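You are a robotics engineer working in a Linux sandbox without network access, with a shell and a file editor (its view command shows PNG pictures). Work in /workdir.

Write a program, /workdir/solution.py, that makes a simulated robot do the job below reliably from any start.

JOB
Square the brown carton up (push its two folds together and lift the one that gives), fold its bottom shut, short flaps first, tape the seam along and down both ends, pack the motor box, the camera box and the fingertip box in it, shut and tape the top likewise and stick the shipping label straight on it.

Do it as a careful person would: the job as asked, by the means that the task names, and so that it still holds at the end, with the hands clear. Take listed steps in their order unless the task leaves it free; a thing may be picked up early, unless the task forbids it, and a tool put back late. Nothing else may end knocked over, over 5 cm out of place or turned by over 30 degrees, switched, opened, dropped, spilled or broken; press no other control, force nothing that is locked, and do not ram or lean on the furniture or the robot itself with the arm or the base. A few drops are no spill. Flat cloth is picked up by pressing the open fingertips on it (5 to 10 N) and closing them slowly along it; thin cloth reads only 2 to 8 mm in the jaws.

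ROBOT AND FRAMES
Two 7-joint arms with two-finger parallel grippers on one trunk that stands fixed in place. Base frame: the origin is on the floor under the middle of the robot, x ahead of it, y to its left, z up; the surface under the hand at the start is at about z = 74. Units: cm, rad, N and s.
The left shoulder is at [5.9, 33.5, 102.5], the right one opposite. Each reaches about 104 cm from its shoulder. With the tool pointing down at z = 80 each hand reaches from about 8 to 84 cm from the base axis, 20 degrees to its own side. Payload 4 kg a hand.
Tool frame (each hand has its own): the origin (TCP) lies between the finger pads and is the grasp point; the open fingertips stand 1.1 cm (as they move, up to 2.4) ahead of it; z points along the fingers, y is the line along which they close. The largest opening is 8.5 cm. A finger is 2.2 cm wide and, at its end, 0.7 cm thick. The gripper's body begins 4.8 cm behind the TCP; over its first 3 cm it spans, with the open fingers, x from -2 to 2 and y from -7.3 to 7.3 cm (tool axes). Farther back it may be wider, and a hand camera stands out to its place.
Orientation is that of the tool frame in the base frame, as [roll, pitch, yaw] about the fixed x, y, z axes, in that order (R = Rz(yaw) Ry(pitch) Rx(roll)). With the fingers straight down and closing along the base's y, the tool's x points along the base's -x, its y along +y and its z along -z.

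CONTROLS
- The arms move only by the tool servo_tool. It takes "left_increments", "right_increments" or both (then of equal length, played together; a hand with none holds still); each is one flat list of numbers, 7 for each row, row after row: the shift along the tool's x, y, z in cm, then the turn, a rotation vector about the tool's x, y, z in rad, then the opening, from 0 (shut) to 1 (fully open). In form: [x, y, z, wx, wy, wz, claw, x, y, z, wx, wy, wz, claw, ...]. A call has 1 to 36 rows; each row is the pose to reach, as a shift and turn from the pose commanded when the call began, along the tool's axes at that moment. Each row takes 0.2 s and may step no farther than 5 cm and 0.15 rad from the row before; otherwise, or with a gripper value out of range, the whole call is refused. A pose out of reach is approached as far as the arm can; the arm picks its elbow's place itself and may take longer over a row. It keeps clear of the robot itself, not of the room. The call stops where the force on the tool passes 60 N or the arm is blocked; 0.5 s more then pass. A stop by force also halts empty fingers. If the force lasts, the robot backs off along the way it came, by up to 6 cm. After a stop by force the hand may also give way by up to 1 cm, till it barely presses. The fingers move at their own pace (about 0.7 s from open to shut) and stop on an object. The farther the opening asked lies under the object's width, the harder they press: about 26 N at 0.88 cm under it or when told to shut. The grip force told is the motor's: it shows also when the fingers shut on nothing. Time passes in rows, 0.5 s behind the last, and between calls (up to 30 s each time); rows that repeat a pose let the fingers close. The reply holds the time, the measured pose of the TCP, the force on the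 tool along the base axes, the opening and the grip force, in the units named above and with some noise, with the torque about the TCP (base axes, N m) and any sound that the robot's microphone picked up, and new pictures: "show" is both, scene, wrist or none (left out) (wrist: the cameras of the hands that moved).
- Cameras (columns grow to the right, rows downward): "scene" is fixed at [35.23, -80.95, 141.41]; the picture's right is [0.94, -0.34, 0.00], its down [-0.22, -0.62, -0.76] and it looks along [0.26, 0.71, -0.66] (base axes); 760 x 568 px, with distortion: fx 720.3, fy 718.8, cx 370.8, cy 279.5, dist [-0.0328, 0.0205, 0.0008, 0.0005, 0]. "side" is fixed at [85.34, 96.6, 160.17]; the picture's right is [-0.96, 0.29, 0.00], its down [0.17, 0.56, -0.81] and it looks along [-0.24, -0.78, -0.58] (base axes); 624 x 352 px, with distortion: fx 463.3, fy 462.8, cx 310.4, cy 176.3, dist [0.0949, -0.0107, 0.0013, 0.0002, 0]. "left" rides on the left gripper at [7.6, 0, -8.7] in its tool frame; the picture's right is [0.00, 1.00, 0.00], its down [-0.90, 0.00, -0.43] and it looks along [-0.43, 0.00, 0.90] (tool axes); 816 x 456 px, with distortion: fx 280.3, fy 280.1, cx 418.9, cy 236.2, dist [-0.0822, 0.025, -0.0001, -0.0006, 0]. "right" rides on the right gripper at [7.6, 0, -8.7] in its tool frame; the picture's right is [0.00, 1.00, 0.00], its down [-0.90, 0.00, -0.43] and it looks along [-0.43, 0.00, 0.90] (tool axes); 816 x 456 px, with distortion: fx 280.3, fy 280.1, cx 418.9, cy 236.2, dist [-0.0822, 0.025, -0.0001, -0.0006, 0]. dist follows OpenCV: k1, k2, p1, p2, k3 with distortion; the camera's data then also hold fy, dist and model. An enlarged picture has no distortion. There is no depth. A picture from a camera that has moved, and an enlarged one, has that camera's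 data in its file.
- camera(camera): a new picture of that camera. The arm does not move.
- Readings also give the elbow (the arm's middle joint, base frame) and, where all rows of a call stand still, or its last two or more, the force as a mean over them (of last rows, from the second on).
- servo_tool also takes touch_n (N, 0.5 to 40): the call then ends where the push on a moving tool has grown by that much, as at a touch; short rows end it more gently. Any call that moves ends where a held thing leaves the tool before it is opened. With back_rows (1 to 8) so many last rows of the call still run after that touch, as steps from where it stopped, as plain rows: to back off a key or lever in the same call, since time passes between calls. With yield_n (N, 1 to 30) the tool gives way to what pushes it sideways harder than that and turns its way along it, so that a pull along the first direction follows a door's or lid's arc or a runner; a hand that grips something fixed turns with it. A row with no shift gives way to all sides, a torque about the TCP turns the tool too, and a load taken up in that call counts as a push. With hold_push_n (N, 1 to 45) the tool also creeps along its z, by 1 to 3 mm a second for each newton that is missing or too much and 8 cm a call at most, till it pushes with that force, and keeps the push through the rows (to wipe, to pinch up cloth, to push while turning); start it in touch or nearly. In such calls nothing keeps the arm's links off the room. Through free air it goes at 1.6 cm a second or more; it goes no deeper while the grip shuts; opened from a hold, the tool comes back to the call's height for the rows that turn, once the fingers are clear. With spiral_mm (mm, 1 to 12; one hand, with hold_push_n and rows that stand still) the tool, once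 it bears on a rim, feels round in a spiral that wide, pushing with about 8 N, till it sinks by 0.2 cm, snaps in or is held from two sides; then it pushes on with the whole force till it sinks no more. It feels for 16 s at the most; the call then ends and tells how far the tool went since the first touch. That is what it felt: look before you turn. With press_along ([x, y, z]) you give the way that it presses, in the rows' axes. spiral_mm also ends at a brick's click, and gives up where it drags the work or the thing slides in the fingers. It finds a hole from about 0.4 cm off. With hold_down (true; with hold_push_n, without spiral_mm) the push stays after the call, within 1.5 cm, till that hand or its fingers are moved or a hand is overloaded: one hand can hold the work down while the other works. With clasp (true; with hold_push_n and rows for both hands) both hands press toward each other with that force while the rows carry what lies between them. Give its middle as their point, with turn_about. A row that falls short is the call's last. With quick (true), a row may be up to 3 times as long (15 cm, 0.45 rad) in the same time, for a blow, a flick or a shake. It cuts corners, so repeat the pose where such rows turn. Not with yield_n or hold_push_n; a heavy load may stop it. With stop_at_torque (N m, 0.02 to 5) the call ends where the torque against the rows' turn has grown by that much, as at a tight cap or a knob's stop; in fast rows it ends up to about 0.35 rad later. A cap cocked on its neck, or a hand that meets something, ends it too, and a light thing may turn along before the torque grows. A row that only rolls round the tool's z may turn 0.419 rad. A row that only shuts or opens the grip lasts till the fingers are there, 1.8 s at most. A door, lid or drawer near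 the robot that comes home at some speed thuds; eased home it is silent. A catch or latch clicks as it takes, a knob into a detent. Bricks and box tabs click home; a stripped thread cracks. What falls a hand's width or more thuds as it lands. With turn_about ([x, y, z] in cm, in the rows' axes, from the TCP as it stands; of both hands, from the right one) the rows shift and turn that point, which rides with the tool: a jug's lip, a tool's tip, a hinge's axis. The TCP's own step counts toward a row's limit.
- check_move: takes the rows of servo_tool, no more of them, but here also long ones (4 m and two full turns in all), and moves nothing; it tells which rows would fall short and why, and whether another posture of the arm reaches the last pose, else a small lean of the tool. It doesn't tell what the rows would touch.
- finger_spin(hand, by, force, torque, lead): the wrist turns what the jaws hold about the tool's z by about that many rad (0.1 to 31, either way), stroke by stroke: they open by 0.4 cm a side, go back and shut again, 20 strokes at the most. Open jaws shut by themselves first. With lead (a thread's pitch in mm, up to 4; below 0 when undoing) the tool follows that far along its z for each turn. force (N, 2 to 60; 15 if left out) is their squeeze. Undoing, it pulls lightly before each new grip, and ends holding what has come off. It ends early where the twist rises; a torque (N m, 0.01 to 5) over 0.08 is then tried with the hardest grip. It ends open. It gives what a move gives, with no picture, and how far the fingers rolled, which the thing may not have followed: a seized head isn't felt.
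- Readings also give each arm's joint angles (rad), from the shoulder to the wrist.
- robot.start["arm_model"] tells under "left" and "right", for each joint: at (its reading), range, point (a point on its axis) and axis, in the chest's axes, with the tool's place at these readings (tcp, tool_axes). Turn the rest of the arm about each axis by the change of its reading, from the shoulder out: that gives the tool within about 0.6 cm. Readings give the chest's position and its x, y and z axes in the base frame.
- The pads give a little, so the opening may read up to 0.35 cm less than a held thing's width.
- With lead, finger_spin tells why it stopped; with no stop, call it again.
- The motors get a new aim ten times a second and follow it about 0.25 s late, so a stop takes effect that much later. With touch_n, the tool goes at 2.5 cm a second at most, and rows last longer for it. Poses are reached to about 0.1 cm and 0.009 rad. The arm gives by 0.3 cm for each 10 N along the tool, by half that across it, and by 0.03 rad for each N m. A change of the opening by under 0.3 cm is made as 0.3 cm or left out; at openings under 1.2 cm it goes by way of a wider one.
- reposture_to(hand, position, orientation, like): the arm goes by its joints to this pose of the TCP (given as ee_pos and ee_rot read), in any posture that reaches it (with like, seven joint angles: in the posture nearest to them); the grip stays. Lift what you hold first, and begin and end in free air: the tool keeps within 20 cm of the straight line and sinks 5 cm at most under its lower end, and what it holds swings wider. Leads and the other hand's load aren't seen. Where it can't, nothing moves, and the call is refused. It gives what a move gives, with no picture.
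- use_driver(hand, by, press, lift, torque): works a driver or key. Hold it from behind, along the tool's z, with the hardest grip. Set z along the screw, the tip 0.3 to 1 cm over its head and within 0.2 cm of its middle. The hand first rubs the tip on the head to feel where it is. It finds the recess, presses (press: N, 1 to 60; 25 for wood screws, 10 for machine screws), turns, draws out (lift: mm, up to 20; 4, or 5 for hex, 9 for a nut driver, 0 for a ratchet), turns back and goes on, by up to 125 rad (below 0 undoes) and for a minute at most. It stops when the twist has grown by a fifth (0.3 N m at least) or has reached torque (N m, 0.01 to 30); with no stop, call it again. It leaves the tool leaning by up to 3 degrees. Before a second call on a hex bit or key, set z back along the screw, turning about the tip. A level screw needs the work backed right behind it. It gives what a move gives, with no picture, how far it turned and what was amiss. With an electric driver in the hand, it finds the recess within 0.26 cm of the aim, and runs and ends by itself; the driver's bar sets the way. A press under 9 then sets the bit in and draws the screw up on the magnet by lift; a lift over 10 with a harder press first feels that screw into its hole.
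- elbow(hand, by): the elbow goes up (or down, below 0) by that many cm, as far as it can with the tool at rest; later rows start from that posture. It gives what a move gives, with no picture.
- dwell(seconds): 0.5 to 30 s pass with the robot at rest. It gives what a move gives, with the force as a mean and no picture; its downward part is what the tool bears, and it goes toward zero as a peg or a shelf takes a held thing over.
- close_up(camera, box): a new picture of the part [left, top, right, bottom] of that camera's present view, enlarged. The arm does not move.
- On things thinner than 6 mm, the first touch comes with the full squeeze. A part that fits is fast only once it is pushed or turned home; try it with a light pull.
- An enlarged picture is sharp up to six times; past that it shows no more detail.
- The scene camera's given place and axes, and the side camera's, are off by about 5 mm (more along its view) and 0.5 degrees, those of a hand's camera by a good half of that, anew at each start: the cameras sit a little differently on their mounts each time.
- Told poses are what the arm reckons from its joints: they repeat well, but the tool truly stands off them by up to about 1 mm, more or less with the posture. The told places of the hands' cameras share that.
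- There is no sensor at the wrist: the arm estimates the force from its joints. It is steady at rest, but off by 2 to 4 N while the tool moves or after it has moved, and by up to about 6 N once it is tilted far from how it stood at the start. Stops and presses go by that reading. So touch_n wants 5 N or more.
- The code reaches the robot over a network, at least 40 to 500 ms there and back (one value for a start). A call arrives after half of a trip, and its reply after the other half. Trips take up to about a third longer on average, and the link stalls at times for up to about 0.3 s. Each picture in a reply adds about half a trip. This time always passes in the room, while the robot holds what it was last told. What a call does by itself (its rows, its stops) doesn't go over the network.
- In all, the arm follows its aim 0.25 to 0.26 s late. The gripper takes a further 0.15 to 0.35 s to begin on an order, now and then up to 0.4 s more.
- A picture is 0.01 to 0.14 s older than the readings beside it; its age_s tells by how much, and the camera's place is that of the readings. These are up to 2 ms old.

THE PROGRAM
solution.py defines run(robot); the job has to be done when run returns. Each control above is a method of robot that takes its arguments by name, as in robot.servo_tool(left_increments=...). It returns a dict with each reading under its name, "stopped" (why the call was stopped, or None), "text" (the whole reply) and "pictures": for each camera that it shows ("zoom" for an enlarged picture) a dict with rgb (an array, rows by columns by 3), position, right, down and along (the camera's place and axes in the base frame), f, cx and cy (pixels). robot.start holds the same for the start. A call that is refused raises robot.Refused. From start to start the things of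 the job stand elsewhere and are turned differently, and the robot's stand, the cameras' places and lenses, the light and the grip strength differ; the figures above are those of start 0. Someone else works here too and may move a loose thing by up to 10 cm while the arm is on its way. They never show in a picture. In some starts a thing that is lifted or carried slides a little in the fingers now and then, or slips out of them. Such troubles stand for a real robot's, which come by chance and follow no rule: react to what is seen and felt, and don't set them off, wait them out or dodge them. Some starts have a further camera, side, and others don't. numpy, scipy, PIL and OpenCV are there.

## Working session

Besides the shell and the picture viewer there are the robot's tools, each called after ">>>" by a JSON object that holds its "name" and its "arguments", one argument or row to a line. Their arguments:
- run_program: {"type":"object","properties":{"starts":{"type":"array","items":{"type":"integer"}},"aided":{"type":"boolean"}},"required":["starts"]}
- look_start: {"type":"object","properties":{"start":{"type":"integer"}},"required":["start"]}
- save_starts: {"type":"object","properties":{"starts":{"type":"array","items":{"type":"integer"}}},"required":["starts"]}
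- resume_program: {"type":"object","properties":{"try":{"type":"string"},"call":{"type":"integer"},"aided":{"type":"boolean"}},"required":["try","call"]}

Start 0 reads:
clock: 0.0
left_ee_pos: [50.91, 19.05, 102.96]
left_ee_rot: [-3.142, 0.002, -3.14]
left_force: [0.0, 0.0, 0.0]
left_wrist_torque: [0.0, 0.0, 0.0]
left_gripper_width: 8.53
left_grip_force: 0.1
left_joint angles: [-0.138, 0.494, -0.712, 1.388, 0.323, 1.377, 2.564]
left_elbow: [25.28, 36.39, 139.71]
right_ee_pos: [49.94, -21.59, 98.74]
right_ee_rot: [-3.141, 0.002, -3.14]
right_force: [0.0, 0.0, 0.0]
right_wrist_torque: [0.0, 0.0, 0.0]
right_gripper_width: 8.53
right_grip_force: 0.1
right_joint angles: [-0.305, 0.545, -0.89, 1.536, 0.436, 1.269, 2.498]
right_elbow: [26.21, -40.11, 138.69]
chest position: [-0.01, 0.0, 102.49]
chest axes: [[1.0, 0.0004, 0.0], [-0.0004, 1.0, 0.0], [0.0, 0.0, 1.0]]
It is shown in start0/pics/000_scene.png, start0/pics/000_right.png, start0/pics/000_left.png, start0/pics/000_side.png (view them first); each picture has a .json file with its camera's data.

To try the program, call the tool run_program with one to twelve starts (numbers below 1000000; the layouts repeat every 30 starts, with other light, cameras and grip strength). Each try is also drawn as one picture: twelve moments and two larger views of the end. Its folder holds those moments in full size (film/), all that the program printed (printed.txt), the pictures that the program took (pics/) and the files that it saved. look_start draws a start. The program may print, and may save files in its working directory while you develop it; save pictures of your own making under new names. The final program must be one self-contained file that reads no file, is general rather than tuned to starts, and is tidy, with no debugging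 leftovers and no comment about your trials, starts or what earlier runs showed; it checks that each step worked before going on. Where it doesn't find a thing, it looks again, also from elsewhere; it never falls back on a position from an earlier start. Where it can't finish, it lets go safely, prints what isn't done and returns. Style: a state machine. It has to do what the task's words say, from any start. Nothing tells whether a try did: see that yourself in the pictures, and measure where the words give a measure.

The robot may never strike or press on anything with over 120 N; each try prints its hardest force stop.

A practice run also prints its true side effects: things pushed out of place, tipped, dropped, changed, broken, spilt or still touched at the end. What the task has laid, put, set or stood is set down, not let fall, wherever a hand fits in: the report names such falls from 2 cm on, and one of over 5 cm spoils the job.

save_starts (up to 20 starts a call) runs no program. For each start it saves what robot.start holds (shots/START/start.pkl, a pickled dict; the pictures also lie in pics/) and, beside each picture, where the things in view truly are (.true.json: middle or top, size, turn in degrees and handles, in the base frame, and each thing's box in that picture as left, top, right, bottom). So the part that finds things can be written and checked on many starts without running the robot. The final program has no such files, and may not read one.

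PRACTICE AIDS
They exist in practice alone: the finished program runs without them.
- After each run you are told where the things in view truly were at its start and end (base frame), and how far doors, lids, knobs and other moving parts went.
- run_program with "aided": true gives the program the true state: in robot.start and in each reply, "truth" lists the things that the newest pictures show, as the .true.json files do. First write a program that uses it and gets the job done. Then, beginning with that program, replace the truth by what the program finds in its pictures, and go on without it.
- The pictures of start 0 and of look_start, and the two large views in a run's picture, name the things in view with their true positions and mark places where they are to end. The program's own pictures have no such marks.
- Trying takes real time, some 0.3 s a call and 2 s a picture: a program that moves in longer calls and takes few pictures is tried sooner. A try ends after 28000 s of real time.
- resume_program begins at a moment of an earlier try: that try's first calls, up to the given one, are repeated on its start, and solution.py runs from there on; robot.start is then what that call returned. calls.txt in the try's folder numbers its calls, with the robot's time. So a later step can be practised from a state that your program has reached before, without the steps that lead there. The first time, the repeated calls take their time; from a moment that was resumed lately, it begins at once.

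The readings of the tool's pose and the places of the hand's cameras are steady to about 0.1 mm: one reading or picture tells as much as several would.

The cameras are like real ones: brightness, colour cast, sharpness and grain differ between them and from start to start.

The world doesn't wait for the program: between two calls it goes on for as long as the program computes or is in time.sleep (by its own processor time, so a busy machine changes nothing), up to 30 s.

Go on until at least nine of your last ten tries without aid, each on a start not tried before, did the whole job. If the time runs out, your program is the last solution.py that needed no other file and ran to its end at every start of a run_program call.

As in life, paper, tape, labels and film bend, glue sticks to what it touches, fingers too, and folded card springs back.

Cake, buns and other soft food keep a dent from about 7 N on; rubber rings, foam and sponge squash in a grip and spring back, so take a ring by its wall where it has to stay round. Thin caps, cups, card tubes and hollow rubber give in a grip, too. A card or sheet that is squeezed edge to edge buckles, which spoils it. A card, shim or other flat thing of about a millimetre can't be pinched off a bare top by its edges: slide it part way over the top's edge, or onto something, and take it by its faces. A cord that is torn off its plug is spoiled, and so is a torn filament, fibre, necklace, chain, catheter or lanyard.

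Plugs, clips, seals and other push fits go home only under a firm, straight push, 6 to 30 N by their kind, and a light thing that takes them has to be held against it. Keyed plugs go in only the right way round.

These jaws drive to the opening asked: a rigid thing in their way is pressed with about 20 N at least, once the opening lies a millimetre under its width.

```bash
cd /workdir; ls -laR . | head -50; cat start0/pics/*.json; nproc; free -g; python3 -c "import cv2, scipy, numpy; print(cv2.__version__, scipy.__version__, numpy.__version__)"; pip list 2>/dev/null
```

```text
.:
total 16
drwxr-xr-x  4 agent agent 4096 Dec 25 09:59 .
drwxr-xr-x 22 root  root  4096 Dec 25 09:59 ..
drwxr-xr-x  2 agent agent 4096 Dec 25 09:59 pics
drwxr-xr-x  3 agent agent 4096 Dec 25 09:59 start0

./pics:
total 8
drwxr-xr-x 2 agent agent 4096 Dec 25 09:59 .
drwxr-xr-x 4 agent agent 4096 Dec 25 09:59 ..

./start0:
total 12
drwxr-xr-x 3 agent agent 4096 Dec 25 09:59 .
drwxr-xr-x 4 agent agent 4096 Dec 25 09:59 ..
drwxr-xr-x 2 agent agent 4096 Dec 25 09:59 pics

./start0/pics:
total 1952
drwxr-xr-x 2 agent agent   4096 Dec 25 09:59 .
drwxr-xr-x 3 agent agent   4096 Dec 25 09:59 ..
-rw-r--r-- 1 agent agent    272 Jan  1  1970 000_left.json
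-rw-r--r-- 1 agent agent 461939 Jan  1  1970 000_left.png
-rw-r--r-- 1 agent agent    271 Jan  1  1970 000_right.json
-rw-r--r-- 1 agent agent 528590 Jan  1  1970 000_right.png
-rw-r--r-- 1 agent agent    275 Jan  1  1970 000_scene.json
-rw-r--r-- 1 agent agent 666781 Jan  1  1970 000_scene.png
-rw-r--r-- 1 agent agent    273 Jan  1  1970 000_side.json
-rw-r--r-- 1 agent agent 310813 Jan  1  1970 000_side.png
{"position": [43.38, 19.06, 111.63], "right": [0.0001, 1.0, 0.0014], "down": [0.9019, -0.0006, 0.4321], "along": [0.4321, 0.0012, -0.9019], "f": 280.3, "cx": 418.9, "cy": 236.2, "fy": 280.1, "dist": [-0.0822, 0.025, -0.0001, -0.0006, 0], "model": "radial", "age_s": 0.024}{"position": [42.23, -21.56, 107.3], "right": [0.0004, 1.0, 0.0006], "down": [0.9019, -0.0006, 0.4321], "along": [0.4321, 0.0004, -0.9019], "f": 280.3, "cx": 418.9, "cy": 236.2, "fy": 280.1, "dist": [-0.0822, 0.025, -0.0001, -0.0006, 0], "model": "radial", "age_s": 0.03}{"position": [35.23, -80.95, 141.41], "right": [0.9407, -0.3391, 0.0], "down": [-0.2222, -0.6165, -0.7554], "along": [0.2561, 0.7106, -0.6553], "f": 720.3, "cx": 370.8, "cy": 279.5, "fy": 718.8, "dist": [-0.0328, 0.0205, 0.0008, 0.0005, 0], "model": "radial", "age_s": 0.081}{"position": [85.34, 96.6, 160.17], "right": [-0.9563, 0.2924, 0.0], "down": [0.1705, 0.5577, -0.8123], "along": [-0.2375, -0.7768, -0.5832], "f": 463.3, "cx": 310.4, "cy": 176.3, "fy": 462.8, "dist": [0.0949, -0.0107, 0.0013, 0.0002, 0], "model": "radial", "age_s": 0.061}2
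               total        used        free      shared  buff/cache   available
Mem:               3           0           3           0           0           3
Swap:              0           0           0
4.12.0 1.16.1 2.3.5
```

View /workdir/start0/pics/000_scene.png

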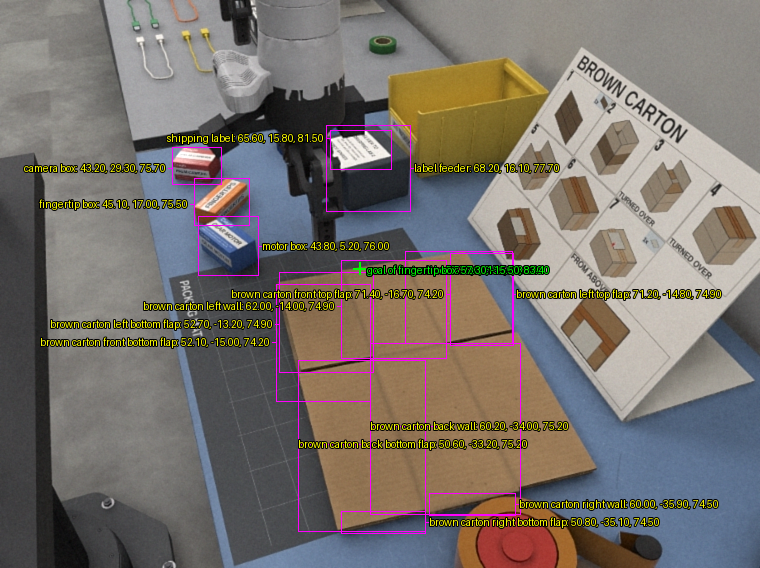

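View /workdir/start0/pics/000_right.png

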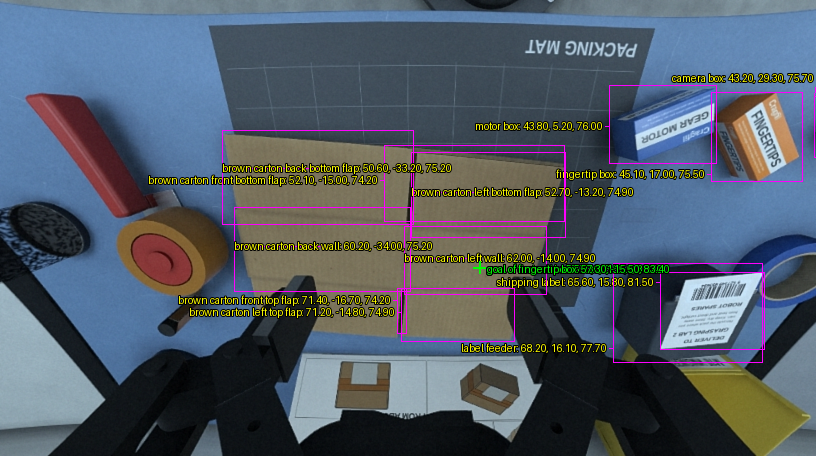

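View /workdir/start0/pics/000_left.png

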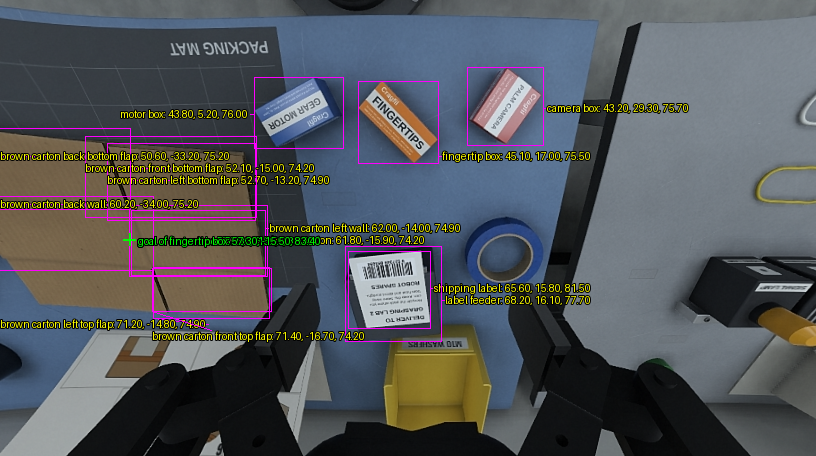

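View /workdir/start0/pics/000_side.png

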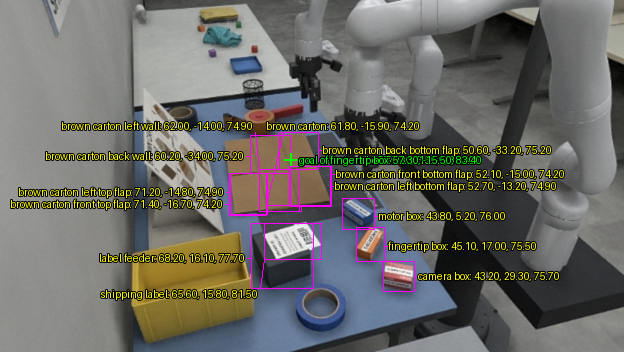

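>>> {"name": "save_starts", "arguments": {
  "starts": [0,1,2,3,4,5,6,7,8,9,10,11,12,13,14,15,16,17,18,19]
}}

```text
shots/0: start.pkl, pics/000_scene.true.json, pics/000_right.true.json, pics/000_left.true.json, pics/000_side.true.json
shots/1: start.pkl, pics/000_scene.true.json, pics/000_right.true.json, pics/000_left.true.json, pics/000_side.true.json
shots/2: start.pkl, pics/000_scene.true.json, pics/000_right.true.json, pics/000_left.true.json, pics/000_side.true.json
shots/3: start.pkl, pics/000_scene.true.json, pics/000_right.true.json, pics/000_left.true.json, pics/000_side.true.json
shots/4: start.pkl, pics/000_scene.true.json, pics/000_right.true.json, pics/000_left.true.json, pics/000_side.true.json
shots/5: start.pkl, pics/000_scene.true.json, pics/000_right.true.json, pics/000_left.true.json, pics/000_side.true.json
shots/6: start.pkl, pics/000_scene.true.json, pics/000_right.true.json, pics/000_left.true.json, pics/000_side.true.json
shots/7: start.pkl, pics/000_scene.true.json, pics/000_right.true.json, pics/000_left.true.json, pics/000_side.true.json
shots/8: start.pkl, pics/000_scene.true.json, pics/000_right.true.json, pics/000_left.true.json, pics/000_side.true.json
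shots/9: start.pkl, pics/000_scene.true.json, pics/000_right.true.json, pics/000_left.true.json, pics/000_side.true.json
shots/10: start.pkl, pics/000_scene.true.json, pics/000_right.true.json, pics/000_left.true.json, pics/000_side.true.json
shots/11: start.pkl, pics/000_scene.true.json, pics/000_right.true.json, pics/000_left.true.json, pics/000_side.true.json
shots/12: start.pkl, pics/000_scene.true.json, pics/000_right.true.json, pics/000_left.true.json, pics/000_side.true.json
shots/13: start.pkl, pics/000_scene.true.json, pics/000_right.true.json, pics/000_left.true.json, pics/000_side.true.json
shots/14: start.pkl, pics/000_scene.true.json, pics/000_right.true.json, pics/000_left.true.json, pics/000_side.true.json
shots/15: start.pkl, pics/000_scene.true.json, pics/000_right.true.json, pics/000_left.true.json, pics/000_side.true.json
shots/16: start.pkl, pics/000_scene.true.json, pics/000_right.true.json, pics/000_left.true.json, pics/000_side.true.json
shots/17: start.pkl, pics/000_scene.true.json, pics/000_right.true.json, pics/000_left.true.json, pics/000_side.true.json
shots/18: start.pkl, pics/000_scene.true.json, pics/000_right.true.json, pics/000_left.true.json, pics/000_side.true.json
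shots/19: start.pkl, pics/000_scene.true.json, pics/000_right.true.json, pics/000_left.true.json, pics/000_side.true.json
```

```bash
cd /workdir; ls shots/0 shots/0/pics; cat shots/0/pics/000_scene.true.json; echo; cat shots/0/pics/000_right.true.json; python3 -c "
import pickle
s=pickle.load(open('shots/0/start.pkl','rb'))
for k,v in s.items():
    if k=='pictures':
        for c,p in v.items(): print(c,{kk:(vv if kk!='rgb' else vv.shape) for kk,vv in p.items()})
    else: print(k,v)
"
```

```text
shots/0:
pics
start.pkl

shots/0/pics:
000_left.json
000_left.png
000_left.true.json
000_right.json
000_right.png
000_right.true.json
000_scene.json
000_scene.png
000_scene.true.json
000_side.json
000_side.png
000_side.true.json
{"time_s": 0.0, "things": [{"name": "brown carton", "centre": [61.8, -15.9, 74.2], "size": [22.0, 10.1, 0.4], "yaw": -95.0, "tilt": 0, "foot_top_z": [74.0, 74.3]}, {"name": "motor box", "centre": [43.8, 5.2, 76.0], "size": [8.0, 4.5, 4.0], "yaw": -66.0, "tilt": 0, "foot_top_z": [74.0, 78.0], "box": [198, 216, 258, 275]}, {"name": "brown carton inside", "top": [57.3, -15.5, 83.4], "size": [20.8, 17.0], "yaw": -95.0}, {"name": "camera box", "centre": [43.2, 29.3, 75.7], "size": [6.5, 5.0, 3.5], "yaw": -32.0, "tilt": 0, "foot_top_z": [74.0, 77.5], "box": [172, 147, 221, 184]}, {"name": "fingertip box", "centre": [45.1, 17.0, 75.5], "size": [9.0, 4.0, 3.0], "yaw": 45.0, "tilt": 0, "foot_top_z": [74.0, 77.0], "box": [194, 178, 249, 225]}, {"name": "shipping label", "centre": [65.6, 15.8, 81.5], "size": [9.1, 11.4, 0.0], "yaw": -83.0, "tilt": 0, "foot_top_z": [81.4, 81.6], "box": [330, 130, 391, 169]}, {"name": "brown carton left bottom flap", "centre": [52.7, -13.2, 74.9], "handles": [[48.7, -15.8, 75.0]], "moves": "turns", "axis": [-0.09, -1.0, 0.03], "pivot":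 [57.3, -13.6, 74.9], "now": 0.0, "shut_open": [90.0, 0.0], "box": [279, 272, 373, 372]}, {"name": "brown carton front bottom flap", "centre": [52.1, -15.0, 74.2], "handles": [[48.7, -11.1, 74.2]], "moves": "turns", "axis": [0.09, 1.0, 0.0], "pivot": [56.7, -15.4, 74.2], "now": 0.0, "shut_open": [90.0, 0.0], "box": [276, 284, 370, 401]}, {"name": "brown carton back bottom flap", "centre": [50.6, -33.2, 75.2], "handles": [[46.5, -36.4, 75.2]], "moves": "turns", "axis": [-0.09, -1.0, 0.0], "pivot": [55.2, -33.6, 75.2], "now": 0.0, "shut_open": [90.0, 0.0], "box": [298, 360, 425, 531]}, {"name": "brown carton right bottom flap", "centre": [50.8, -35.1, 74.5], "handles": [[47.3, -31.8, 74.4]], "moves": "turns", "axis": [0.09, 1.0, -0.03], "pivot": [55.4, -35.5, 74.5], "now": -0.0, "shut_open": [90.0, 0.0], "box": [341, 511, 425, 533]}, {"name": "brown carton left wall", "centre": [62.0, -14.0, 74.9], "moves": "turns", "axis": [-1.0, 0.09, 0.0], "pivot": [61.2, -23.0, 75.0], "now": 2.0, "shut_open": [90.0, 0.0], "box": [341, 260, 446, 358]}, {"name": "brown carton back wall", "centre": [60.2, -34.0, 75.2], "moves": "turns", "axis": [-1.0, 0.09, 0.0], "pivot": [59.2, -45.0, 75.0], "now": 178.0, "shut_open": [90.0, 0.0], "box": [370, 343, 520, 514]}, {"name": "brown carton right wall", "centre": [60.0, -35.9, 74.5], "moves": "turns", "axis": [-1.0, 0.09, 0.0], "pivot": [60.8, -26.8, 74.3], "now": 2.0, "shut_open": [90.0, 0.0], "box": [429, 493, 515, 515]}, {"name": "label feeder", "centre": [68.2, 16.1, 77.7], "size": [12.0, 11.8, 7.5], "yaw": -83.0, "tilt": 0, "foot_top_z": [74.0, 81.5], "box": [326, 125, 410, 211]}, {"name": "brown carton left top flap", "centre": [71.2, -14.8, 74.9], "handles": [[75.0, -15.1, 74.9]], "moves": "turns", "axis": [0.09, 1.0, -0.03], "pivot": [66.6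, -14.4, 74.9], "now": 0.0, "shut_open": [90.0, 0.0], "box": [405, 251, 512, 343]}, {"name": "brown carton front top flap", "centre": [71.4, -16.7, 74.2], "handles": [[75.2, -17.1, 74.2]], "moves": "turns", "axis": [-0.09, -1.0, 0.0], "pivot": [66.8, -16.3, 74.2], "now": 0.0, "shut_open": [90.0, 0.0], "box": [450, 253, 513, 345]}]}
{"time_s": 0.0, "things": [{"name": "brown carton", "centre": [61.8, -15.9, 74.2], "size": [22.0, 10.1, 0.4], "yaw": -95.0, "tilt": 0, "foot_top_z": [74.0, 74.3]}, {"name": "motor box", "centre": [43.8, 5.2, 76.0], "size": [8.0, 4.5, 4.0], "yaw": -66.0, "tilt": 0, "foot_top_z": [74.0, 78.0], "box": [609, 85, 716, 163]}, {"name": "brown carton inside", "top": [57.3, -15.5, 83.4], "size": [20.8, 17.0], "yaw": -95.0}, {"name": "camera box", "centre": [43.2, 29.3, 75.7], "size": [6.5, 5.0, 3.5], "yaw": -32.0, "tilt": 0, "foot_top_z": [74.0, 77.5], "box": [814, 96, 867, 157]}, {"name": "fingertip box", "centre": [45.1, 17.0, 75.5], "size": [9.0, 4.0, 3.0], "yaw": 45.0, "tilt": 0, "foot_top_z": [74.0, 77.0], "box": [711, 92, 802, 181]}, {"name": "shipping label", "centre": [65.6, 15.8, 81.5], "size": [9.1, 11.4, 0.0], "yaw": -83.0, "tilt": 0, "foot_top_z": [81.4, 81.6], "box": [660, 272, 764, 349]}, {"name": "brown carton left bottom flap", "centre": [52.7, -13.2, 74.9], "handles": [[48.7, -15.8, 75.0]], "moves": "turns", "axis": [-0.09, -1.0, 0.03], "pivot": [57.3, -13.6, 74.9], "now": 0.0, "shut_open": [90.0, 0.0], "box": [411, 152, 565, 237]}, {"name": "brown carton front bottom flap", "centre": [52.1, -15.0, 74.2], "handles": [[48.7, -11.1, 74.2]], "moves": "turns", "axis": [0.09, 1.0, 0.0], "pivot": [56.7, -15.4, 74.2], "now": 0.0, "shut_open": [90.0, 0.0], "box": [384, 145, 564, 221]}, {"name": "brown carton back bottom flap", "centre": [50.6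, -33.2, 75.2], "handles": [[46.5, -36.4, 75.2]], "moves": "turns", "axis": [-0.09, -1.0, 0.0], "pivot": [55.2, -33.6, 75.2], "now": 0.0, "shut_open": [90.0, 0.0], "box": [222, 130, 413, 224]}, {"name": "brown carton right bottom flap", "centre": [50.8, -35.1, 74.5], "handles": [[47.3, -31.8, 74.4]], "moves": "turns", "axis": [0.09, 1.0, -0.03], "pivot": [55.4, -35.5, 74.5], "now": -0.0, "shut_open": [90.0, 0.0]}, {"name": "brown carton left wall", "centre": [62.0, -14.0, 74.9], "moves": "turns", "axis": [-1.0, 0.09, 0.0], "pivot": [61.2, -23.0, 75.0], "now": 2.0, "shut_open": [90.0, 0.0], "box": [404, 226, 546, 294]}, {"name": "brown carton back wall", "centre": [60.2, -34.0, 75.2], "moves": "turns", "axis": [-1.0, 0.09, 0.0], "pivot": [59.2, -45.0, 75.0], "now": 178.0, "shut_open": [90.0, 0.0], "box": [234, 207, 410, 291]}, {"name": "brown carton right wall", "centre": [60.0, -35.9, 74.5], "moves": "turns", "axis": [-1.0, 0.09, 0.0], "pivot": [60.8, -26.8, 74.3], "now": 2.0, "shut_open": [90.0, 0.0]}, {"name": "label feeder", "centre": [68.2, 16.1, 77.7], "size": [12.0, 11.8, 7.5], "yaw": -83.0, "tilt": 0, "foot_top_z": [74.0, 81.5], "box": [613, 263, 762, 362]}, {"name": "brown carton left top flap", "centre": [71.2, -14.8, 74.9], "handles": [[75.0, -15.1, 74.9]], "moves": "turns", "axis": [0.09, 1.0, -0.03], "pivot": [66.6, -14.4, 74.9], "now": 0.0, "shut_open": [90.0, 0.0], "box": [401, 288, 514, 341]}, {"name": "brown carton front top flap", "centre": [71.4, -16.7, 74.2], "handles": [[75.2, -17.1, 74.2]], "moves": "turns", "axis": [-0.09, -1.0, 0.0], "pivot": [66.8, -16.3, 74.2], "now": 0.0, "shut_open": [90.0, 0.0], "box": [397, 288, 406, 333]}]}stopped None
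text clock: 0.0
left_ee_pos: [50.91, 19.05, 102.96]
left_ee_rot: [-3.142, 0.002, -3.14]
left_force: [0.0, 0.0, 0.0]
left_wrist_torque: [0.0, 0.0, 0.0]
left_gripper_width: 8.53
left_grip_force: 0.1
left_joint angles: [-0.138, 0.494, -0.712, 1.388, 0.323, 1.377, 2.564]
left_elbow: [25.28, 36.39, 139.71]
right_ee_pos: [49.94, -21.59, 98.74]
right_ee_rot: [-3.141, 0.002, -3.14]
right_force: [0.0, 0.0, 0.0]
right_wrist_torque: [0.0, 0.0, 0.0]
right_gripper_width: 8.53
right_grip_force: 0.1
right_joint angles: [-0.305, 0.545, -0.89, 1.536, 0.436, 1.269, 2.498]
right_elbow: [26.21, -40.11, 138.69]
chest position: [-0.01, 0.0, 102.49]
chest axes: [[1.0, 0.0004, 0.0], [-0.0004, 1.0, 0.0], [0.0, 0.0, 1.0]]
clock 0.0
left_ee_pos [50.91, 19.05, 102.96]
left_ee_rot [-3.142, 0.002, -3.14]
left_force [0.0, 0.0, 0.0]
left_wrist_torque [0.0, 0.0, 0.0]
left_gripper_width 8.53
left_grip_force 0.1
left_joint angles [-0.138, 0.494, -0.712, 1.388, 0.323, 1.377, 2.564]
left_elbow [25.28, 36.39, 139.71]
right_ee_pos [49.94, -21.59, 98.74]
right_ee_rot [-3.141, 0.002, -3.14]
right_force [0.0, 0.0, 0.0]
right_wrist_torque [0.0, 0.0, 0.0]
right_gripper_width 8.53
right_grip_force 0.1
right_joint angles [-0.305, 0.545, -0.89, 1.536, 0.436, 1.269, 2.498]
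right_elbow [26.21, -40.11, 138.69]
chest position [-0.01, 0.0, 102.49]
chest axes [[1.0, 0.0004, 0.0], [-0.0004, 1.0, 0.0], [0.0, 0.0, 1.0]]
scene {'position': array([ 35.23, -80.95, 141.41]), 'right': array([ 0.9407, -0.3391,  0.    ]), 'down': array([-0.2222, -0.6165, -0.7554]), 'along': array([ 0.2561,  0.7106, -0.6553]), 'f': 720.3, 'cx': 370.8, 'cy': 279.5, 'fy': 718.8, 'dist': array([-0.0328,  0.0205,  0.0008,  0.0005,  0.    ]), 'model': 'radial', 'age_s': 0.081, 'rgb': (568, 760, 3)}
right {'position': array([ 42.23, -21.56, 107.3 ]), 'right': array([4.e-04, 1.e+00, 6.e-04]), 'down': array([ 9.019e-01, -6.000e-04,  4.321e-01]), 'along': array([ 4.321e-01,  4.000e-04, -9.019e-01]), 'f': 280.3, 'cx': 418.9, 'cy': 236.2, 'fy': 280.1, 'dist': array([-0.0822,  0.025 , -0.0001, -0.0006,  0.    ]), 'model': 'radial', 'age_s': 0.03, 'rgb': (456, 816, 3)}
left {'position': array([ 43.38,  19.06, 111.63]), 'right': array([1.0e-04, 1.0e+00, 1.4e-03]), 'down': array([ 9.019e-01, -6.000e-04,  4.321e-01]), 'along': array([ 0.4321,  0.0012, -0.9019]), 'f': 280.3, 'cx': 418.9, 'cy': 236.2, 'fy': 280.1, 'dist': array([-0.0822,  0.025 , -0.0001, -0.0006,  0.    ]), 'model': 'radial', 'age_s': 0.024, 'rgb': (456, 816, 3)}
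side {'position': array([ 85.34,  96.6 , 160.17]), 'right': array([-0.9563,  0.2924,  0.    ]), 'down': array([ 0.1705,  0.5577, -0.8123]), 'along': array([-0.2375, -0.7768, -0.5832]), 'f': 463.3, 'cx': 310.4, 'cy': 176.3, 'fy': 462.8, 'dist': array([ 0.0949, -0.0107,  0.0013,  0.0002,  0.    ]), 'model': 'radial', 'age_s': 0.061, 'rgb': (352, 624, 3)}
arm_model {'left': {'at': [-0.13736, 0.4934, -0.71157, 1.38666, 0.32201, 1.37689, 2.56459], 'range': [[-3.05433, 3.05433], [-2.19911, 2.19911], [-3.05433, 3.05433], [0.03491, 2.53073], [-3.05433, 3.05433], [-2.04204, 2.04204], [-3.05433, 3.05433]], 'point': [[6.0, 33.0, -12.84], [5.93, 33.53, 0.0], [15.71, 35.53, 18.53], [25.28, 36.36, 37.26], [42.15, 24.7, 33.46], [50.86, 19.02, 31.44], [50.88, 19.02, 14.69]], 'axis': [[0.0, 0.0, -1.0], [-0.1369, 0.9906, 0.0], [0.4691, 0.0648, 0.8807], [0.4661, 0.8289, -0.3093], [0.8233, -0.5343, -0.1914], [0.5446, 0.8387, 0.0014], [0.0019, 0.0005, -1.0]], 'slides': [False, False, False, False, False, False, False], 'tcp': [50.91, 19.02, 0.49], 'tool_axes': [[-1.0, -0.0011, -0.0019], [-0.0011, 1.0, 0.0005], [0.0019, 0.0005, -1.0]]}, 'right': {'at': [-0.30543, 0.54419, -0.88994, 1.53606, 0.43633, 1.26885, 2.49826], 'range': [[-3.05433, 3.05433], [-2.19911, 2.19911], [-3.05433, 3.05433], [0.03491, 2.53073], [-3.05433, 3.05433], [-2.04204, 2.04204], [-3.05433, 3.05433]], 'point': [[6.0, -33.0, -12.84], [5.84, -33.51, 0.0], [16.03, -37.4, 18.0], [26.14, -40.16, 36.25], [41.78, -27.7, 30.34], [49.86, -21.61, 27.21], [49.89, -21.6, 10.46]], 'axis': [[0.0, 0.0, 1.0], [0.3007, 0.9537, 0.0], [-0.4938, 0.1557, -0.8556], [-0.4448, 0.8002, 0.4023], [-0.764, -0.5734, 0.2959], [-0.6007, 0.7995, -0.0015], [-0.0022, 0.0003, 1.0]], 'slides': [False, False, False, False, False, False, False], 'tcp': [49.92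, -21.6, -3.74], 'tool_axes': [[-1.0, -0.001, -0.0022], [-0.001, 1.0, -0.0003], [0.0022, -0.0003, -1.0]]}}
```

>>> {"name": "save_starts", "arguments": {
  "starts": [20,21,22,23,24,25,26,27,28,29]
}}

```text
shots/20: start.pkl, pics/000_scene.true.json, pics/000_right.true.json, pics/000_left.true.json, pics/000_side.true.json
shots/21: start.pkl, pics/000_scene.true.json, pics/000_right.true.json, pics/000_left.true.json, pics/000_side.true.json
shots/22: start.pkl, pics/000_scene.true.json, pics/000_right.true.json, pics/000_left.true.json, pics/000_side.true.json
shots/23: start.pkl, pics/000_scene.true.json, pics/000_right.true.json, pics/000_left.true.json, pics/000_side.true.json
shots/24: start.pkl, pics/000_scene.true.json, pics/000_right.true.json, pics/000_left.true.json, pics/000_side.true.json
shots/25: start.pkl, pics/000_scene.true.json, pics/000_right.true.json, pics/000_left.true.json, pics/000_side.true.json
shots/26: start.pkl, pics/000_scene.true.json, pics/000_right.true.json, pics/000_left.true.json, pics/000_side.true.json
shots/27: start.pkl, pics/000_scene.true.json, pics/000_right.true.json, pics/000_left.true.json, pics/000_side.true.json
shots/28: start.pkl, pics/000_scene.true.json, pics/000_right.true.json, pics/000_left.true.json, pics/000_side.true.json
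shots/29: start.pkl, pics/000_scene.true.json, pics/000_right.true.json, pics/000_left.true.json, pics/000_side.true.json
```

```bash
cd /workdir; mkdir -p tmp; cat > tmp/sum.py <<'E'
import json,glob,pickle
for s in range(30):
    th={}
    for f in glob.glob(f'shots/{s}/pics/*.true.json'):
        for t in json.load(open(f))['things']: th[t['name']]=t
    st=pickle.load(open(f'shots/{s}/start.pkl','rb'))
    print(s,list(st['pictures']), st['left_ee_pos'],st['right_ee_pos'],st['chest position'], st['pictures']['scene']['position'], st['pictures']['scene']['rgb'].shape, st['pictures']['left']['rgb'].shape, st['pictures']['left']['f'])
    for n,t in th.items():
        if 'size' in t: print('    ',n,t.get('centre',t.get('top')),t['size'],t['yaw'])
        elif 'wall' in n: print('    ',n,t['centre'],t['pivot'],t['now'])
E
python3 tmp/sum.py | head -150
python3 - <<'E'
from PIL import Image
import numpy as np
for k in range(0,30,6):
    ims=[Image.open(f'/workdir/shots/{s}/pics/000_scene.png').resize((640,478)) for s in range(k,k+6)]
    W=Image.new('RGB',(640*3,478*2))
    for i,im in enumerate(ims): W.paste(im,((i%3)*640,(i//3)*478))
    W.save(f'/workdir/tmp/m{k}.png')
E
```

```text
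0 ['scene', 'right', 'left', 'side'] [50.91, 19.05, 102.96] [49.94, -21.59, 98.74] [-0.01, 0.0, 102.49] [ 35.23 -80.95 141.41] (568, 760, 3) (456, 816, 3) 280.3
     brown carton [61.8, -15.9, 74.2] [22.0, 10.1, 0.4] -95.0
     motor box [43.8, 5.2, 76.0] [8.0, 4.5, 4.0] -66.0
     brown carton inside [57.3, -15.5, 83.4] [20.8, 17.0] -95.0
     camera box [43.2, 29.3, 75.7] [6.5, 5.0, 3.5] -32.0
     fingertip box [45.1, 17.0, 75.5] [9.0, 4.0, 3.0] 45.0
     shipping label [65.6, 15.8, 81.5] [9.1, 11.4, 0.0] -83.0
     brown carton left wall [62.0, -14.0, 74.9] [61.2, -23.0, 75.0] 2.0
     brown carton back wall [60.2, -34.0, 75.2] [59.2, -45.0, 75.0] 178.0
     brown carton right wall [60.0, -35.9, 74.5] [60.8, -26.8, 74.3] 2.0
     label feeder [68.2, 16.1, 77.7] [12.0, 11.8, 7.5] -83.0
1 ['scene', 'right', 'left', 'side'] [45.28, 7.73, 108.89] [45.31, -43.32, 103.82] [0.01, 0.01, 102.48] [   7.58 -107.52  174.03] (568, 760, 3) (456, 816, 3) 280.3
     brown carton [38.8, -23.9, 74.2] [22.0, 10.1, 0.4] -76.0
     motor box [30.2, 0.0, 76.0] [8.0, 4.5, 4.0] -42.0
     brown carton inside [34.5, -25.0, 83.4] [20.8, 17.0] -76.0
     camera box [30.6, 15.7, 75.7] [6.5, 5.0, 3.5] 136.0
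     fingertip box [39.3, 7.1, 75.5] [9.0, 4.0, 3.0] 89.0
     shipping label [51.6, 5.5, 81.5] [9.1, 11.4, 0.0] -98.0
     brown carton back wall [43.3, -41.5, 75.2] [46.1, -52.2, 75.0] 178.0
     brown carton right wall [43.8, -43.4, 74.5] [41.5, -34.6, 74.3] 2.0
     label feeder [54.1, 5.1, 77.7] [12.0, 11.8, 7.5] -98.0
     leaflet [69.9, -33.0, 87.3] [42.0, 19.3, 26.5] -90.0
     red tape gun [40.9, -64.6, 76.9] [30.7, 12.5, 5.8] 10.0
     brown carton left wall [38.3, -22.1, 74.9] [40.6, -30.9, 75.0] 2.0
2 ['scene', 'right', 'left', 'side'] [46.34, 28.43, 105.06] [44.69, -11.04, 105.74] [0.01, 0.02, 102.49] [  8.06  46.89 143.96] (568, 760, 3) (456, 816, 3) 280.3
     brown carton [56.8, -9.1, 74.2] [22.0, 10.1, 0.4] -109.0
     motor box [50.8, 25.7, 76.0] [8.0, 4.5, 4.0] 130.0
     brown carton inside [52.5, -7.7, 83.4] [20.8, 17.0] -109.0
     camera box [39.9, 20.6, 75.7] [6.5, 5.0, 3.5] 4.0
     fingertip box [61.8, 22.4, 75.5] [9.0, 4.0, 3.0] 180.0
     shipping label [64.0, 13.0, 81.5] [9.1, 11.4, 0.0] -90.0
     brown carton left wall [57.4, -7.3, 74.9] [54.5, -16.0, 75.0] 2.0
     masking tape [63.5, 32.0, 75.2] [11.2, 11.2, 2.5] -90.0
     brown carton back wall [51.0, -26.4, 75.2] [47.5, -36.8, 75.0] 178.0
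     brown carton right wall [50.3, -28.2, 74.5] [53.3, -19.6, 74.3] 2.0
     label feeder [66.6, 13.0, 77.7] [12.0, 11.8, 7.5] -90.0
3 ['scene', 'right', 'left', 'side'] [52.29, 14.77, 101.54] [48.29, -40.27, 98.99] [0.0, -0.01, 102.48] [ 33.57 -89.44 138.66] (568, 760, 3) (456, 816, 3) 280.3
     brown carton [59.2, -23.9, 74.2] [22.0, 10.1, 0.4] -88.0
     motor box [39.1, 3.6, 76.0] [8.0, 4.5, 4.0] -106.0
     brown carton inside [54.8, -24.1, 83.4] [20.8, 17.0] -88.0
     camera box [43.4, 16.1, 75.7] [6.5, 5.0, 3.5] 116.0
     fingertip box [51.5, -2.5, 75.5] [9.0, 4.0, 3.0] 63.0
     shipping label [64.0, 3.0, 81.5] [9.1, 11.4, 0.0] -90.0
     brown carton back wall [59.9, -42.1, 75.2] [60.3, -53.1, 75.0] 178.0
     brown carton right wall [60.0, -44.0, 74.5] [59.6, -34.9, 74.3] 2.0
     masking tape [63.5, 22.0, 75.2] [11.2, 11.2, 2.5] -90.0
     label feeder [66.6, 3.0, 77.7] [12.0, 11.8, 7.5] -90.0
     brown carton left wall [59.1, -22.0, 74.9] [59.5, -31.1, 75.0] 2.0
4 ['scene', 'right', 'left', 'side'] [48.44, 24.59, 102.35] [43.48, -14.95, 105.26] [-0.02, -0.01, 102.5] [ 11.23 -91.03 173.22] (568, 760, 3) (456, 816, 3) 280.3
     brown carton [45.9, -9.4, 74.2] [22.0, 10.1, 0.4] -106.0
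     motor box [41.4, 39.0, 76.0] [8.0, 4.5, 4.0] -169.0
     brown carton inside [41.6, -8.2, 83.4] [20.8, 17.0] -106.0
     camera box [37.5, 28.1, 75.7] [6.5, 5.0, 3.5] 19.0
     fingertip box [34.8, 16.7, 75.5] [9.0, 4.0, 3.0] -3.0
     shipping label [47.4, 17.9, 81.5] [9.1, 11.4, 0.0] -88.0
     label feeder [50.0, 18.0, 77.7] [12.0, 11.8, 7.5] -88.0
     masking tape [53.5, 37.0, 75.2] [11.2, 11.2, 2.5] -90.0
     brown carton left wall [46.4, -7.6, 74.9] [43.9, -16.3, 75.0] 2.0
     brown carton back wall [40.8, -26.9, 75.2] [37.7, -37.4, 75.0] 178.0
     brown carton right wall [40.2, -28.7, 74.5] [42.8, -20.0, 74.3] 2.0
5 ['scene', 'right', 'left', 'side'] [54.29, 1.81, 108.11] [43.56, -32.57, 107.05] [0.01, 0.02, 102.49] [ 29.86 -86.   145.84] (568, 760, 3) (456, 816, 3) 280.3
     brown carton [41.4, -24.5, 74.2] [22.0, 10.1, 0.4] -79.0
     motor box [36.3, 6.5, 76.0] [8.0, 4.5, 4.0] 38.0
     brown carton inside [37.0, -25.4, 83.4] [20.8, 17.0] -79.0
     camera box [44.8, 17.2, 75.7] [6.5, 5.0, 3.5] 98.0
     fingertip box [38.1, -4.6, 75.5] [9.0, 4.0, 3.0] -24.0
     shipping label [49.1, 0.4, 81.5] [9.1, 11.4, 0.0] -85.0
     label feeder [51.7, 0.6, 77.7] [12.0, 11.8, 7.5] -85.0
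     brown carton back wall [45.0, -42.3, 75.2] [47.1, -53.1, 75.0] 178.0
     brown carton left wall [41.0, -22.6, 74.9] [42.8, -31.5, 75.0] 2.0
     brown carton right wall [45.4, -44.2, 74.5] [43.5, -35.3, 74.3] 2.0
6 ['scene', 'right', 'left', 'side'] [54.34, 1.61, 105.99] [45.45, -43.18, 104.33] [-0.01, 0.01, 102.47] [ -2.29  26.66 137.82] (568, 760, 3) (456, 816, 3) 280.3
     brown carton [52.1, -26.3, 74.2] [22.0, 10.1, 0.4] -96.0
     motor box [39.3, -1.8, 76.0] [8.0, 4.5, 4.0] -77.0
     brown carton inside [47.6, -25.9, 83.4] [20.8, 17.0] -96.0
     camera box [49.5, 2.5, 75.7] [6.5, 5.0, 3.5] 138.0
     fingertip box [52.8, -8.2, 75.5] [9.0, 4.0, 3.0] -162.0
     shipping label [65.5, -2.0, 81.5] [9.1, 11.4, 0.0] -56.0
     brown carton back wall [50.3, -44.4, 75.2] [49.2, -55.3, 75.0] 178.0
     brown carton right wall [50.1, -46.3, 74.5] [51.0, -37.2, 74.3] 2.0
     label feeder [67.7, -0.6, 77.7] [12.0, 11.8, 7.5] -56.0
     masking tape [63.5, 17.0, 75.2] [11.2, 11.2, 2.5] -90.0
7 ['scene', 'right', 'left', 'side'] [42.45, 17.62, 109.27] [41.31, -20.17, 108.74] [-0.01, -0.01, 102.49] [ 38.   -73.08 160.51] (568, 760, 3) (456, 816, 3) 280.3
     brown carton [62.0, -17.2, 74.2] [22.0, 10.1, 0.4] -109.0
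     motor box [51.1, 2.2, 76.0] [8.0, 4.5, 4.0] -108.0
     brown carton inside [57.8, -15.7, 83.4] [20.8, 17.0] -109.0
     camera box [54.7, 18.5, 75.7] [6.5, 5.0, 3.5] 121.0
     fingertip box [62.1, 2.8, 75.5] [9.0, 4.0, 3.0] 98.0
     shipping label [70.5, 7.3, 81.5] [9.1, 11.4, 0.0] -83.0
     brown carton back wall [56.0, -34.4, 75.2] [52.4, -44.8, 75.0] 178.0
     brown carton left wall [62.6, -15.4, 74.9] [59.6, -24.0, 75.0] 2.0
     brown carton right wall [55.3, -36.2, 74.5] [58.3, -27.6, 74.3] 2.0
     masking tape [68.5, 27.0, 75.2] [11.2, 11.2, 2.5] -90.0
8 ['scene', 'right', 'left', 'side'] [52.78, 13.04, 99.02] [47.26, -33.05, 105.17] [-0.0, 0.01, 102.48] [ 86.33 -73.88 150.01] (568, 760, 3) (456, 816, 3) 280.3
     brown carton [60.7, -20.6, 74.2] [22.0, 10.1, 0.4] -94.0
     motor box [42.6, -2.2, 76.0] [8.0, 4.5, 4.0] -47.0
     brown carton inside [56.2, -20.2, 83.4] [20.8, 17.0] -94.0
     camera box [44.3, 13.9, 75.7] [6.5, 5.0, 3.5] -29.0
     fingertip box [52.8, -2.0, 75.5] [9.0, 4.0, 3.0] -92.0
     shipping label [64.1, -0.6, 81.5] [9.1, 11.4, 0.0] -95.0
     masking tape [63.5, 22.0, 75.2] [11.2, 11.2, 2.5] -90.0
     label feeder [66.7, -0.9, 77.7] [12.0, 11.8, 7.5] -95.0
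     brown carton back wall [59.3, -38.7, 75.2] [58.4, -49.7, 75.0] 178.0
     brown carton right wall [59.1, -40.6, 74.5] [59.8, -31.5, 74.3] 2.0
     brown carton left wall [60.8, -18.7, 74.9] [60.1, -27.7, 75.0] 2.0
9 ['scene', 'right', 'left', 'side'] [45.53, 29.69, 109.33] [51.76, -16.64, 99.35] [0.01, -0.01, 102.48] [ 91.    39.96 160.48] (568, 760, 3) (456, 816, 3) 280.3
     brown carton [57.5, -5.9, 74.2] [22.0, 10.1, 0.4] -90.0
     motor box [55.3, 27.1, 76.0] [8.0, 4.5, 4.0] -87.0
     brown carton inside [53.0, -5.9, 83.4] [20.8, 17.0] -90.0
     camera box [44.5, 23.4, 75.7] [6.5, 5.0, 3.5] 170.0
     fingertip box [46.4, 12.9, 75.5] [9.0, 4.0, 3.0] -37.0
     shipping label [69.0, 18.0, 81.5] [9.1, 11.4, 0.0] -90.0
     brown carton back wall [57.5, -24.1, 75.2] [57.5, -35.1, 75.0] 178.0
     brown carton left wall [57.5, -4.0, 74.9] [57.5, -13.1, 75.0] 2.0
     red tape gun [60.9, -49.6, 76.9] [30.7, 12.5, 5.8] 10.0
     masking tape [68.5, 37.0, 75.2] [11.2, 11.2, 2.5] -90.0
10 ['scene', 'right', 'left', 'side'] [50.13, 20.97, 103.8] [49.86, -21.7, 99.31] [-0.02, -0.0, 102.47] [ 20.76 -74.88 141.74] (568, 760, 3) (456, 816, 3) 280.3
     brown carton [42.5, -10.9, 74.2] [22.0, 10.1, 0.4] -90.0
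     motor box [34.6, 29.6, 76.0] [8.0, 4.5, 4.0] 46.0
     brown carton inside [38.0, -10.9, 83.4] [20.8, 17.0] -90.0
     camera box [28.1, 7.8, 75.7] [6.5, 5.0, 3.5] -62.0
     fingertip box [42.6, 16.1, 75.5] [9.0, 4.0, 3.0] -121.0
     shipping label [54.0, 13.0, 81.5] [9.1, 11.4, 0.0] -90.0
     brown carton back wall [42.5, -29.1, 75.2] [42.5, -40.1, 75.0] 178.0
     brown carton right wall [42.5, -31.0, 74.5] [42.5, -21.9, 74.3] 2.0
     label feeder [56.6, 13.0, 77.7] [12.0, 11.8, 7.5] -90.0
     brown carton left wall [42.5, -9.0, 74.9] [42.5, -18.1, 75.0] 2.0
     masking tape [53.5, 32.0, 75.2] [11.2, 11.2, 2.5] -90.0
11 ['scene', 'right', 'left', 'side'] [44.64, 11.02, 105.88] [44.19, -31.6, 106.94] [0.01, -0.0, 102.47] [ 14.2  -80.04 147.99] (568, 760, 3) (456, 816, 3) 280.3
     brown carton [36.3, -21.3, 74.2] [22.0, 10.1, 0.4] -92.0
     motor box [33.4, 4.5, 76.0] [8.0, 4.5, 4.0] 90.0
     brown carton inside [31.9, -21.1, 83.4] [20.8, 17.0] -92.0
     camera box [41.6, 19.5, 75.7] [6.5, 5.0, 3.5] 35.0
     fingertip box [47.2, 9.6, 75.5] [9.0, 4.0, 3.0] 7.0
     shipping label [53.6, -2.2, 81.5] [9.1, 11.4, 0.0] -95.0
     label feeder [56.1, -2.4, 77.7] [12.0, 11.8, 7.5] -95.0
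     masking tape [53.5, 22.0, 75.2] [11.2, 11.2, 2.5] -90.0
     brown carton back wall [35.6, -39.5, 75.2] [35.1, -50.5, 75.0] 178.0
     brown carton right wall [35.5, -41.4, 74.5] [35.9, -32.3, 74.3] 2.0
     brown carton left wall [36.4, -19.4, 74.9] [36.0, -28.5, 75.0] 2.0
12 ['scene', 'right', 'left', 'side'] [52.85, 12.64, 101.19] [45.35, -29.92, 109.02] [0.0, -0.0, 102.48] [  6.55  26.4  156.43] (568, 760, 3) (456, 816, 3) 280.3
     brown carton [51.0, -23.7, 74.2] [22.0, 10.1, 0.4] -83.0
     motor box [40.4, -1.1, 76.0] [8.0, 4.5, 4.0] 7.0
     brown carton inside [46.6, -24.3, 83.4] [20.8, 17.0] -83.0
     camera box [47.6, 9.0, 75.7] [6.5, 5.0, 3.5] 12.0
     fingertip box [54.3, -0.4, 75.5] [9.0, 4.0, 3.0] 90.0
     shipping label [67.0, 5.7, 81.5] [9.1, 11.4, 0.0] -83.0
     masking tape [63.5, 22.0, 75.2] [11.2, 11.2, 2.5] -90.0
     label feeder [69.6, 6.0, 77.7] [12.0, 11.8, 7.5] -83.0
     brown carton left wall [50.7, -21.8, 74.9] [51.9, -30.8, 75.0] 2.0Traceback (most recent call last):
  File "/workdir/tmp/sum.py", line 10, in <module>
    elif 'wall' in n: print('    ',n,t['centre'],t['pivot'],t['now'])
                      ~~~~~^^^^^^^^^^^^^^^^^^^^^^^^^^^^^^^^^^^^^^^^^^
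BrokenPipeError: [Errno 32] Broken pipe
```

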